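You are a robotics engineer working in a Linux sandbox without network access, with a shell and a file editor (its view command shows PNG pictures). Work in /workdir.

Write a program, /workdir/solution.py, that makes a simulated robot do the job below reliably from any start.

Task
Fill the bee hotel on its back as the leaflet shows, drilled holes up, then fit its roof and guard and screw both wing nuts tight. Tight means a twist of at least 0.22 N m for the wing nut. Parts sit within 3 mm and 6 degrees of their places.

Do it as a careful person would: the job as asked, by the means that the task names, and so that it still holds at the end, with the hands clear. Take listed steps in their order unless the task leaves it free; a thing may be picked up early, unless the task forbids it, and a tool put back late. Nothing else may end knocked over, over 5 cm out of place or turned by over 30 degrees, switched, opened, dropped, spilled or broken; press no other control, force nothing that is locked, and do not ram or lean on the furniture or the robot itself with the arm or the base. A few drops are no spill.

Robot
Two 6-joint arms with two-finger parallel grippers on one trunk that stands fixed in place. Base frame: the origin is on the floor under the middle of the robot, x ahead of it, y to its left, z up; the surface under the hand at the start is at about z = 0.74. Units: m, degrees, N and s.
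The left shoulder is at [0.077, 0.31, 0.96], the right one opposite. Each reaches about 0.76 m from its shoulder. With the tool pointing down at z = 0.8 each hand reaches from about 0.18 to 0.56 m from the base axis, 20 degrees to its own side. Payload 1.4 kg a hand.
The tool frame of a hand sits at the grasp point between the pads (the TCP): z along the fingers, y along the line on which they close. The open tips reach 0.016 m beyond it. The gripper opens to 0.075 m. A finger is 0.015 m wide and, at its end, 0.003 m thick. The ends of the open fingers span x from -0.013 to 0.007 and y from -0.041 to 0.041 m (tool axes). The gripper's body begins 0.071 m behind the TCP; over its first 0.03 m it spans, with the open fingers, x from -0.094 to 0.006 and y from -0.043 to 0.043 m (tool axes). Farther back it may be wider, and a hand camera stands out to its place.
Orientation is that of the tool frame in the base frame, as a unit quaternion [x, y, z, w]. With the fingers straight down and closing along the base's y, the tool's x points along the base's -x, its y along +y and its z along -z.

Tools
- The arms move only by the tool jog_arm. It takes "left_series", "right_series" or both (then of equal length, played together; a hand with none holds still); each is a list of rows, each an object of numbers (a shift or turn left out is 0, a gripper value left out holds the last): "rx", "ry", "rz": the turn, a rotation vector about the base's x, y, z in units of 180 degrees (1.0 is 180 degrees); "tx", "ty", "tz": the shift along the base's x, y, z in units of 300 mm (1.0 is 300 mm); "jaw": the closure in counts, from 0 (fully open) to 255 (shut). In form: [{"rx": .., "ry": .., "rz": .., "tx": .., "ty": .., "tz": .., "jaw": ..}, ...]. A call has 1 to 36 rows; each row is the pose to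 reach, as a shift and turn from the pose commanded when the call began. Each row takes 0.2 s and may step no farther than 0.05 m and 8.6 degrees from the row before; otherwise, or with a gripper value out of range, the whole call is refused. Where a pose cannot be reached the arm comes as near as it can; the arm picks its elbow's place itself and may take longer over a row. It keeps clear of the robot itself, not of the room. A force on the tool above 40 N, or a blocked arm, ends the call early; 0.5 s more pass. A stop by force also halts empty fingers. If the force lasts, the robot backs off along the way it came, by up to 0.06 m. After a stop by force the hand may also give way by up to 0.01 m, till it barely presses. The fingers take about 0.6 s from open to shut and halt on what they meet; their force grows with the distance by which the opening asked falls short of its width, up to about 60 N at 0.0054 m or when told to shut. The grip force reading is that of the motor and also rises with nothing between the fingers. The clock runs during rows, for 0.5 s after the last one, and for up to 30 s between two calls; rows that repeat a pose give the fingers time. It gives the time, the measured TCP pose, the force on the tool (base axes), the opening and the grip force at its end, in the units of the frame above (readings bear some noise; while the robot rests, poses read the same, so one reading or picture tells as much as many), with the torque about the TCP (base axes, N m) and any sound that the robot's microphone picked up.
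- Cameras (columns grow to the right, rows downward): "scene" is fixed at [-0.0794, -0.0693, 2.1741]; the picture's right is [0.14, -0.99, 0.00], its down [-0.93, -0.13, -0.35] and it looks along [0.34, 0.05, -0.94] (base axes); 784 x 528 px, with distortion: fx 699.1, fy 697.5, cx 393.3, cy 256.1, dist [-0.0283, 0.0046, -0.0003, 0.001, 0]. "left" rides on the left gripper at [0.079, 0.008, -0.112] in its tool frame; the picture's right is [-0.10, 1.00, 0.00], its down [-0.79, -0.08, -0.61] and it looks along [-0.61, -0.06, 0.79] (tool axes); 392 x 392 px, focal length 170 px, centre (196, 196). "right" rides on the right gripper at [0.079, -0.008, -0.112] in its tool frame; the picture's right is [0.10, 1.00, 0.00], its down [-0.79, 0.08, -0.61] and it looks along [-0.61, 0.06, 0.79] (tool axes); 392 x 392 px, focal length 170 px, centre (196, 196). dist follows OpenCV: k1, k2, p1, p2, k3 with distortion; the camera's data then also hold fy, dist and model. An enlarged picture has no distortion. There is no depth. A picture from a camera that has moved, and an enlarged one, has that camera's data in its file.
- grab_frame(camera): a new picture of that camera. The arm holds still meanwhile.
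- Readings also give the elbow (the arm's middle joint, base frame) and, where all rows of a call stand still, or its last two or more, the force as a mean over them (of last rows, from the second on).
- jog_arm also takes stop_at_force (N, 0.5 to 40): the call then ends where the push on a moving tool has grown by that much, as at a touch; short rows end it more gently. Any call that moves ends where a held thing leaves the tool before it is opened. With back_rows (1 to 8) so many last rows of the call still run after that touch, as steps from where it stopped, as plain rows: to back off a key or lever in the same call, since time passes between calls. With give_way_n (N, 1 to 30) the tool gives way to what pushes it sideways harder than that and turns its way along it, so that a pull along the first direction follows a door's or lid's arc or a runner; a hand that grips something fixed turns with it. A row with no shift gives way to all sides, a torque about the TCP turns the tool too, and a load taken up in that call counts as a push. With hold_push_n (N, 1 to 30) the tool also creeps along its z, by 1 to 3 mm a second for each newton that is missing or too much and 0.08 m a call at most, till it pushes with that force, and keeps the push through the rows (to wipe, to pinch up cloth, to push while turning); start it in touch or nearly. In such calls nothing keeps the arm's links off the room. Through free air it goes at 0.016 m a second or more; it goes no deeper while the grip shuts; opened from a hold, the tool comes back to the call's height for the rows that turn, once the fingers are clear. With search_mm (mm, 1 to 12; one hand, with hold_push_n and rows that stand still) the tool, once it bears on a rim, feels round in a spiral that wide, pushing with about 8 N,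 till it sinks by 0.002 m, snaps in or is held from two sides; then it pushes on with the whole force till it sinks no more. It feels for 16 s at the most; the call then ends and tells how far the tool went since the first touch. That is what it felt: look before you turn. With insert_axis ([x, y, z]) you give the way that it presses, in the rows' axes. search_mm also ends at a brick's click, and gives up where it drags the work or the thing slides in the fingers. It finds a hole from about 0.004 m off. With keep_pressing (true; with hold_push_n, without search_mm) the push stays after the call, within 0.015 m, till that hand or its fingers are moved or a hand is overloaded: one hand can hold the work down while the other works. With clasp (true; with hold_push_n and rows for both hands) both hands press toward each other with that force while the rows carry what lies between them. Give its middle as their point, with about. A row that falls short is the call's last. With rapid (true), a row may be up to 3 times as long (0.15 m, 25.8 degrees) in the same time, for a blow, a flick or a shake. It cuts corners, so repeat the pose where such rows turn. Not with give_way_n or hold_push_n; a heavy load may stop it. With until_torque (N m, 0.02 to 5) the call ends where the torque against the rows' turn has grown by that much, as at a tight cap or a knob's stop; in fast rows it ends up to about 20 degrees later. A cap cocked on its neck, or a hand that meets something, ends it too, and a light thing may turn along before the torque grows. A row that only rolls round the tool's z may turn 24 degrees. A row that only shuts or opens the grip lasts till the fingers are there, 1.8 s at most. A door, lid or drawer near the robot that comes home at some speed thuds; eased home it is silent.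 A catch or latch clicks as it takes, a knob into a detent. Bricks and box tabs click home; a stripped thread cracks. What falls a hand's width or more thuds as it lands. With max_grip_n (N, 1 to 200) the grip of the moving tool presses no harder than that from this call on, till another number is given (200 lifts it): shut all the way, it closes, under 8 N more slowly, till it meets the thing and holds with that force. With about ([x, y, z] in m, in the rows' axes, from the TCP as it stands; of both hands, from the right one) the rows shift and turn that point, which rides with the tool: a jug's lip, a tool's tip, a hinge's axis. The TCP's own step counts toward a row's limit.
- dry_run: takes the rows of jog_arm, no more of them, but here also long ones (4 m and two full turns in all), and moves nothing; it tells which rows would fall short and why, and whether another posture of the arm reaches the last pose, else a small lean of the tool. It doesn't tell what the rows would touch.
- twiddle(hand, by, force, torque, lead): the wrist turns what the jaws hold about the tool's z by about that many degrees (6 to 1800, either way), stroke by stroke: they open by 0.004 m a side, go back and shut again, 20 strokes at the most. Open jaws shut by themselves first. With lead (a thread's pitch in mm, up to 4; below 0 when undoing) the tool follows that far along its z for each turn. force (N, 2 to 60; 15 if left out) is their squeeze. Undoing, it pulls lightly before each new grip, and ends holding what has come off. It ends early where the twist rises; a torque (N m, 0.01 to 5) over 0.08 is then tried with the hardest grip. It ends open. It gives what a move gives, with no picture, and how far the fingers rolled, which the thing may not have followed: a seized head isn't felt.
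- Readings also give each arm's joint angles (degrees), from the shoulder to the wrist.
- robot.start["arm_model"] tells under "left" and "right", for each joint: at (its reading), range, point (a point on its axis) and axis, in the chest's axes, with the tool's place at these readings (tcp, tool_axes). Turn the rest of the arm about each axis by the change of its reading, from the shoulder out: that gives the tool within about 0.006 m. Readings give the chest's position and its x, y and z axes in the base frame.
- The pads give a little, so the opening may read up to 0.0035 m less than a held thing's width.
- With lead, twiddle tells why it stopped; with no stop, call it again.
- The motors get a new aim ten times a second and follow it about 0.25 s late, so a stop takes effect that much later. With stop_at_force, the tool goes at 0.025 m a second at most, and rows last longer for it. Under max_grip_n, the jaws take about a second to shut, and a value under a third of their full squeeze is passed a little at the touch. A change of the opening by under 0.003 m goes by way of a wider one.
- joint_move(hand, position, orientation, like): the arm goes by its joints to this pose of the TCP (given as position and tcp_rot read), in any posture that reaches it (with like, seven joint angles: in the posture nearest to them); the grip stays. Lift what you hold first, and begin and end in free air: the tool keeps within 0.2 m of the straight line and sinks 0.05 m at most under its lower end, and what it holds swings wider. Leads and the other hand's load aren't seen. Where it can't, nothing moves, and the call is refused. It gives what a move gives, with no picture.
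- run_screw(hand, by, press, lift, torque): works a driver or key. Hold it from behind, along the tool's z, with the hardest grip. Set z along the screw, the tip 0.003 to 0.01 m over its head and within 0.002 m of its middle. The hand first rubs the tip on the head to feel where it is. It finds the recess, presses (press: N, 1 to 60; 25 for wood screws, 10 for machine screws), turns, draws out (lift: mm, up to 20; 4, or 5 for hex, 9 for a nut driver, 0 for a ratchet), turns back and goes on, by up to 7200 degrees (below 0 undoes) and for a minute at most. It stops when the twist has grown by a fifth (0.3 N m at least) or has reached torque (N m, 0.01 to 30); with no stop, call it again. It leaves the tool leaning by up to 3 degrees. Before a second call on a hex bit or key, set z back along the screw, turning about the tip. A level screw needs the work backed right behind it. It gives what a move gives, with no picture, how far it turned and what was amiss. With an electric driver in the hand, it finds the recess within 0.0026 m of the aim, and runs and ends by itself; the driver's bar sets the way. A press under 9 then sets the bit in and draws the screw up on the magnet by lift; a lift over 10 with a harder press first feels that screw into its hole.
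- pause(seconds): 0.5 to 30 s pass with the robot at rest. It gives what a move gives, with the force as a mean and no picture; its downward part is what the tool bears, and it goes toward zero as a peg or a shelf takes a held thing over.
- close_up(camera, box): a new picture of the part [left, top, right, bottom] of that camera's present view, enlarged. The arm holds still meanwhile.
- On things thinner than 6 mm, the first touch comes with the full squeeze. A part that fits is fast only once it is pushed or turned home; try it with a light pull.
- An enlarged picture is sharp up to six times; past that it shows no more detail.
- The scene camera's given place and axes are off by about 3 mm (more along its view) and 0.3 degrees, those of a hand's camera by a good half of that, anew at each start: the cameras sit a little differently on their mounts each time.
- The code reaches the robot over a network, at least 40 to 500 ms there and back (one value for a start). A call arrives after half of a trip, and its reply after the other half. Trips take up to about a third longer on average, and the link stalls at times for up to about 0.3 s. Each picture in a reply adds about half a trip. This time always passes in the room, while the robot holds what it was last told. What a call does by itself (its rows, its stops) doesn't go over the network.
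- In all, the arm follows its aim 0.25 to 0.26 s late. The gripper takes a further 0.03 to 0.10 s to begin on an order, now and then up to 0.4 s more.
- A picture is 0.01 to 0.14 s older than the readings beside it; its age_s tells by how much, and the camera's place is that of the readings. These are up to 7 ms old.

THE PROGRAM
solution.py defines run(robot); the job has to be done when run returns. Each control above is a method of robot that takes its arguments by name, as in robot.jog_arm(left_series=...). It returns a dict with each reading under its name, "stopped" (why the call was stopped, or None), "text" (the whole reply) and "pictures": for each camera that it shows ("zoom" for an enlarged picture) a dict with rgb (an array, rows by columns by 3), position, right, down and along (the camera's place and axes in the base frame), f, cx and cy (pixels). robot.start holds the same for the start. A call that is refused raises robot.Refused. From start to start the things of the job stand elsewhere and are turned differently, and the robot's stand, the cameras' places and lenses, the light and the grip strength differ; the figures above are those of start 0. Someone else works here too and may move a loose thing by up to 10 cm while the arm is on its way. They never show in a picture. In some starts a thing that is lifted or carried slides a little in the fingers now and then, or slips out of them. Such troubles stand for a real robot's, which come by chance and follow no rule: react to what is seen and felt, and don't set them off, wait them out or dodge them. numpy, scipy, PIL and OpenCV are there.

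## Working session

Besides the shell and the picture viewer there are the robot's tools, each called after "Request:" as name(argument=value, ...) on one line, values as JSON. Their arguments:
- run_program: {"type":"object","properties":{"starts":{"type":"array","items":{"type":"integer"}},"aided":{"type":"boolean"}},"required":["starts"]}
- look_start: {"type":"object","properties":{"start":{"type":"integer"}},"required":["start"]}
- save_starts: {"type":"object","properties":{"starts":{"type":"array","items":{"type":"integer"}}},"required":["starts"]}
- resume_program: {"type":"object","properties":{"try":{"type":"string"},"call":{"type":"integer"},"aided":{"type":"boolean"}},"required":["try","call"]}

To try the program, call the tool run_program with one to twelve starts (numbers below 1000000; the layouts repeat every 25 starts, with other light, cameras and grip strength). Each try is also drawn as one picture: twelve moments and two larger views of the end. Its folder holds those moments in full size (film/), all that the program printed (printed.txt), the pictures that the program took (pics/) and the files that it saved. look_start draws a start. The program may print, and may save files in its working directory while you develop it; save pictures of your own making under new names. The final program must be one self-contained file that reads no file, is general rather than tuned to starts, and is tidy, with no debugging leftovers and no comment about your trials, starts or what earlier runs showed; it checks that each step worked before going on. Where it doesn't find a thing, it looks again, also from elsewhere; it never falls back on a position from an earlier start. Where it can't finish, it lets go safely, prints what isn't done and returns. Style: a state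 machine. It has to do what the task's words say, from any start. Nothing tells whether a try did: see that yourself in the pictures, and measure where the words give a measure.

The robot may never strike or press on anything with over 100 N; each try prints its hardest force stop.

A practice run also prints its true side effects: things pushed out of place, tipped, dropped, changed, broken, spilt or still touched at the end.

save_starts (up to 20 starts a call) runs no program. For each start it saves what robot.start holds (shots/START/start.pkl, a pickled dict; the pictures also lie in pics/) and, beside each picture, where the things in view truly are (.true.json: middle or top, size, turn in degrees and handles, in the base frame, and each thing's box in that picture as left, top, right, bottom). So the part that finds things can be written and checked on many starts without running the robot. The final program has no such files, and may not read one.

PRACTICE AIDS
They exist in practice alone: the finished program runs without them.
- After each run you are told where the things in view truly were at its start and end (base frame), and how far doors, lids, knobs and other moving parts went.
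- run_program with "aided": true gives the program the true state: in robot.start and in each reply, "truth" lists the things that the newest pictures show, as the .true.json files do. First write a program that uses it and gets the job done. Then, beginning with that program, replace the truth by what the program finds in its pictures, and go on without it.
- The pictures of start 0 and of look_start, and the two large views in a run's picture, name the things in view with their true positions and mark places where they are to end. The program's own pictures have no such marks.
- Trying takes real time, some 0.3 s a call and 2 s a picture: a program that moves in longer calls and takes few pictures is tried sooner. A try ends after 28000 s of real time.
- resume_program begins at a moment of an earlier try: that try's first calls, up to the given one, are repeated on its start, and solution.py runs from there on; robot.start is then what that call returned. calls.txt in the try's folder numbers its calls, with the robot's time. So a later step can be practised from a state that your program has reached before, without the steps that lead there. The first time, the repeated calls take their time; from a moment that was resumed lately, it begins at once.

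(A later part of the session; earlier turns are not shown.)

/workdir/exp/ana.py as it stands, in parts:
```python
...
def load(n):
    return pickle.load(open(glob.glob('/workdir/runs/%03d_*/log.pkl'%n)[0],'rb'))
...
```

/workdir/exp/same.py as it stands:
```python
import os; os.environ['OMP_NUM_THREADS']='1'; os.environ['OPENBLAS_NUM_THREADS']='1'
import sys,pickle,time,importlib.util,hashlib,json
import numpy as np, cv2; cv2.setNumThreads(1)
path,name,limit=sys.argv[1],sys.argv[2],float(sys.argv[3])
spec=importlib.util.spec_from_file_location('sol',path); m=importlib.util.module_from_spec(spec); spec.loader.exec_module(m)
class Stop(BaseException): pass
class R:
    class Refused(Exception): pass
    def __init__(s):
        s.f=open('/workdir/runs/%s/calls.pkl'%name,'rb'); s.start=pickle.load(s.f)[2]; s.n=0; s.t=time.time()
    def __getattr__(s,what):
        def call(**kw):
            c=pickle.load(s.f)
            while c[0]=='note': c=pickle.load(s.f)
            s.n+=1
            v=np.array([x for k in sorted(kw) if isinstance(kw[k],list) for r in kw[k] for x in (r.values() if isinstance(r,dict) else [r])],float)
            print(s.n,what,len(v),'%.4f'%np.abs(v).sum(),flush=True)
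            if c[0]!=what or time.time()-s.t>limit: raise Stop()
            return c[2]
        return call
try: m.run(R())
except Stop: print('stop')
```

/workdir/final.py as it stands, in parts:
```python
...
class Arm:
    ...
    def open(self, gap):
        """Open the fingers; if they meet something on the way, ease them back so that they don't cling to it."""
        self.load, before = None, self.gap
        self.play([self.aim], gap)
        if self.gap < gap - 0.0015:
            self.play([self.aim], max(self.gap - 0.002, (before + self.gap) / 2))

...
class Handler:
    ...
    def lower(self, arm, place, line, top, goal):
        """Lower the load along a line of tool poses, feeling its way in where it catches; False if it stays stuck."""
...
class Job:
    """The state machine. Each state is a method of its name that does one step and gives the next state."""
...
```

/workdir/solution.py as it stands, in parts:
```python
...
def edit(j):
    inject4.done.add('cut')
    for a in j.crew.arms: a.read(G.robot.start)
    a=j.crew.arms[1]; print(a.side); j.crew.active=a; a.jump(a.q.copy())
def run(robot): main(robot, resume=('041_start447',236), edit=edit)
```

```bash
cd /workdir; sed -i 's/j.crew.active=a; a.jump(a.q.copy())/j.crew.active=a; [b.jump(b.q.copy()) for b in j.crew.arms]/' solution.py; cat solution.py
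```

```text
import sys; sys.path[:0]=['/workdir/exp']
from inject4 import *
import inject4
@wrap_(Arm,'wiggle')
def _(o,s,*a):
    z=s.T[2,3]; o(s,*a); log('      shut z wiggle %.1f'%((s.T[2,3]-z)*1e3))
def edit(j):
    inject4.done.add('cut')
    for a in j.crew.arms: a.read(G.robot.start)
    a=j.crew.arms[1]; print(a.side); j.crew.active=a; [b.jump(b.q.copy()) for b in j.crew.arms]
def run(robot): main(robot, resume=('041_start447',236), edit=edit)
```

Request:
resume_program(try="runs/041_start447", call=425)

```text
start 447: the program ran to its end; ended at 1070 s after 177 calls; force stops 0; side effects: none; picture: runs/042_start447/film.png
truly, at the start (base frame, m): hotel case middle [0.444, -0.017, 0.787], turned 6.0 degrees; long divider middle [0.555, 0.34, 0.777], turned -90.0 degrees; short divider middle [0.5, 0.34, 0.777], turned -90.0 degrees; bamboo cane middle [0.414, 0.493, 0.769], turned -155.0 degrees; bamboo cane middle [0.55, 0.47, 0.748], turned -9.0 degrees; bamboo cane middle [0.463, 0.16, 0.777], turned 42.0 degrees; bamboo cane middle [0.288, -0.052, 0.769], turned 8.0 degrees; bamboo cane middle [0.352, 0.398, 0.777], turned 63.0 degrees; bamboo cane middle [0.276, -0.101, 0.769], turned -100.0 degrees; nesting tube middle [0.352, 0.513, 0.769], turned 73.0 degrees; nesting tube middle [0.359, 0.174, 0.777], turned -68.0 degrees; nesting tube middle [0.275, 0.03, 0.769], turned 2.0 degrees; nesting tube middle [0.559, 0.142, 0.777], turned -16.0 degrees; drilled block middle [0.62, 0.334, 0.769], turned -88.0 degrees; drilled block middle [0.24, 0.181, 0.773], turned -55.0 degrees; birch log middle [0.437, 0.255, 0.777], turned -90.0 degrees
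truly, at the end (base frame, m): hotel case middle [0.396, 0.019, 0.787], turned 90.0 degrees; long divider middle [0.401, 0.019, 0.781], turned -90.0 degrees; short divider middle [0.401, 0.019, 0.781], turned 180.0 degrees; bamboo cane middle [0.414, 0.493, 0.769], turned -155.0 degrees; bamboo cane middle [0.55, 0.47, 0.748], turned -9.0 degrees; bamboo cane middle [0.463, 0.16, 0.777], turned 42.0 degrees; bamboo cane middle [0.288, -0.052, 0.769], turned 8.0 degrees; bamboo cane middle [0.352, 0.398, 0.777], turned 63.0 degrees; bamboo cane middle [0.276, -0.101, 0.769], turned -100.0 degrees; nesting tube middle [0.352, 0.513, 0.769], turned 73.0 degrees; nesting tube middle [0.359, 0.174, 0.777], turned -68.0 degrees; nesting tube middle [0.275, 0.03, 0.769], turned 2.0 degrees; nesting tube middle [0.559, 0.142, 0.777], turned -16.0 degrees; drilled block middle [0.62, 0.334, 0.769], turned -88.0 degrees; drilled block middle [0.24, 0.181, 0.773], turned -55.0 degrees; birch log middle [0.369, -0.015, 0.781], turned -108.0 degrees
right
stopped
```

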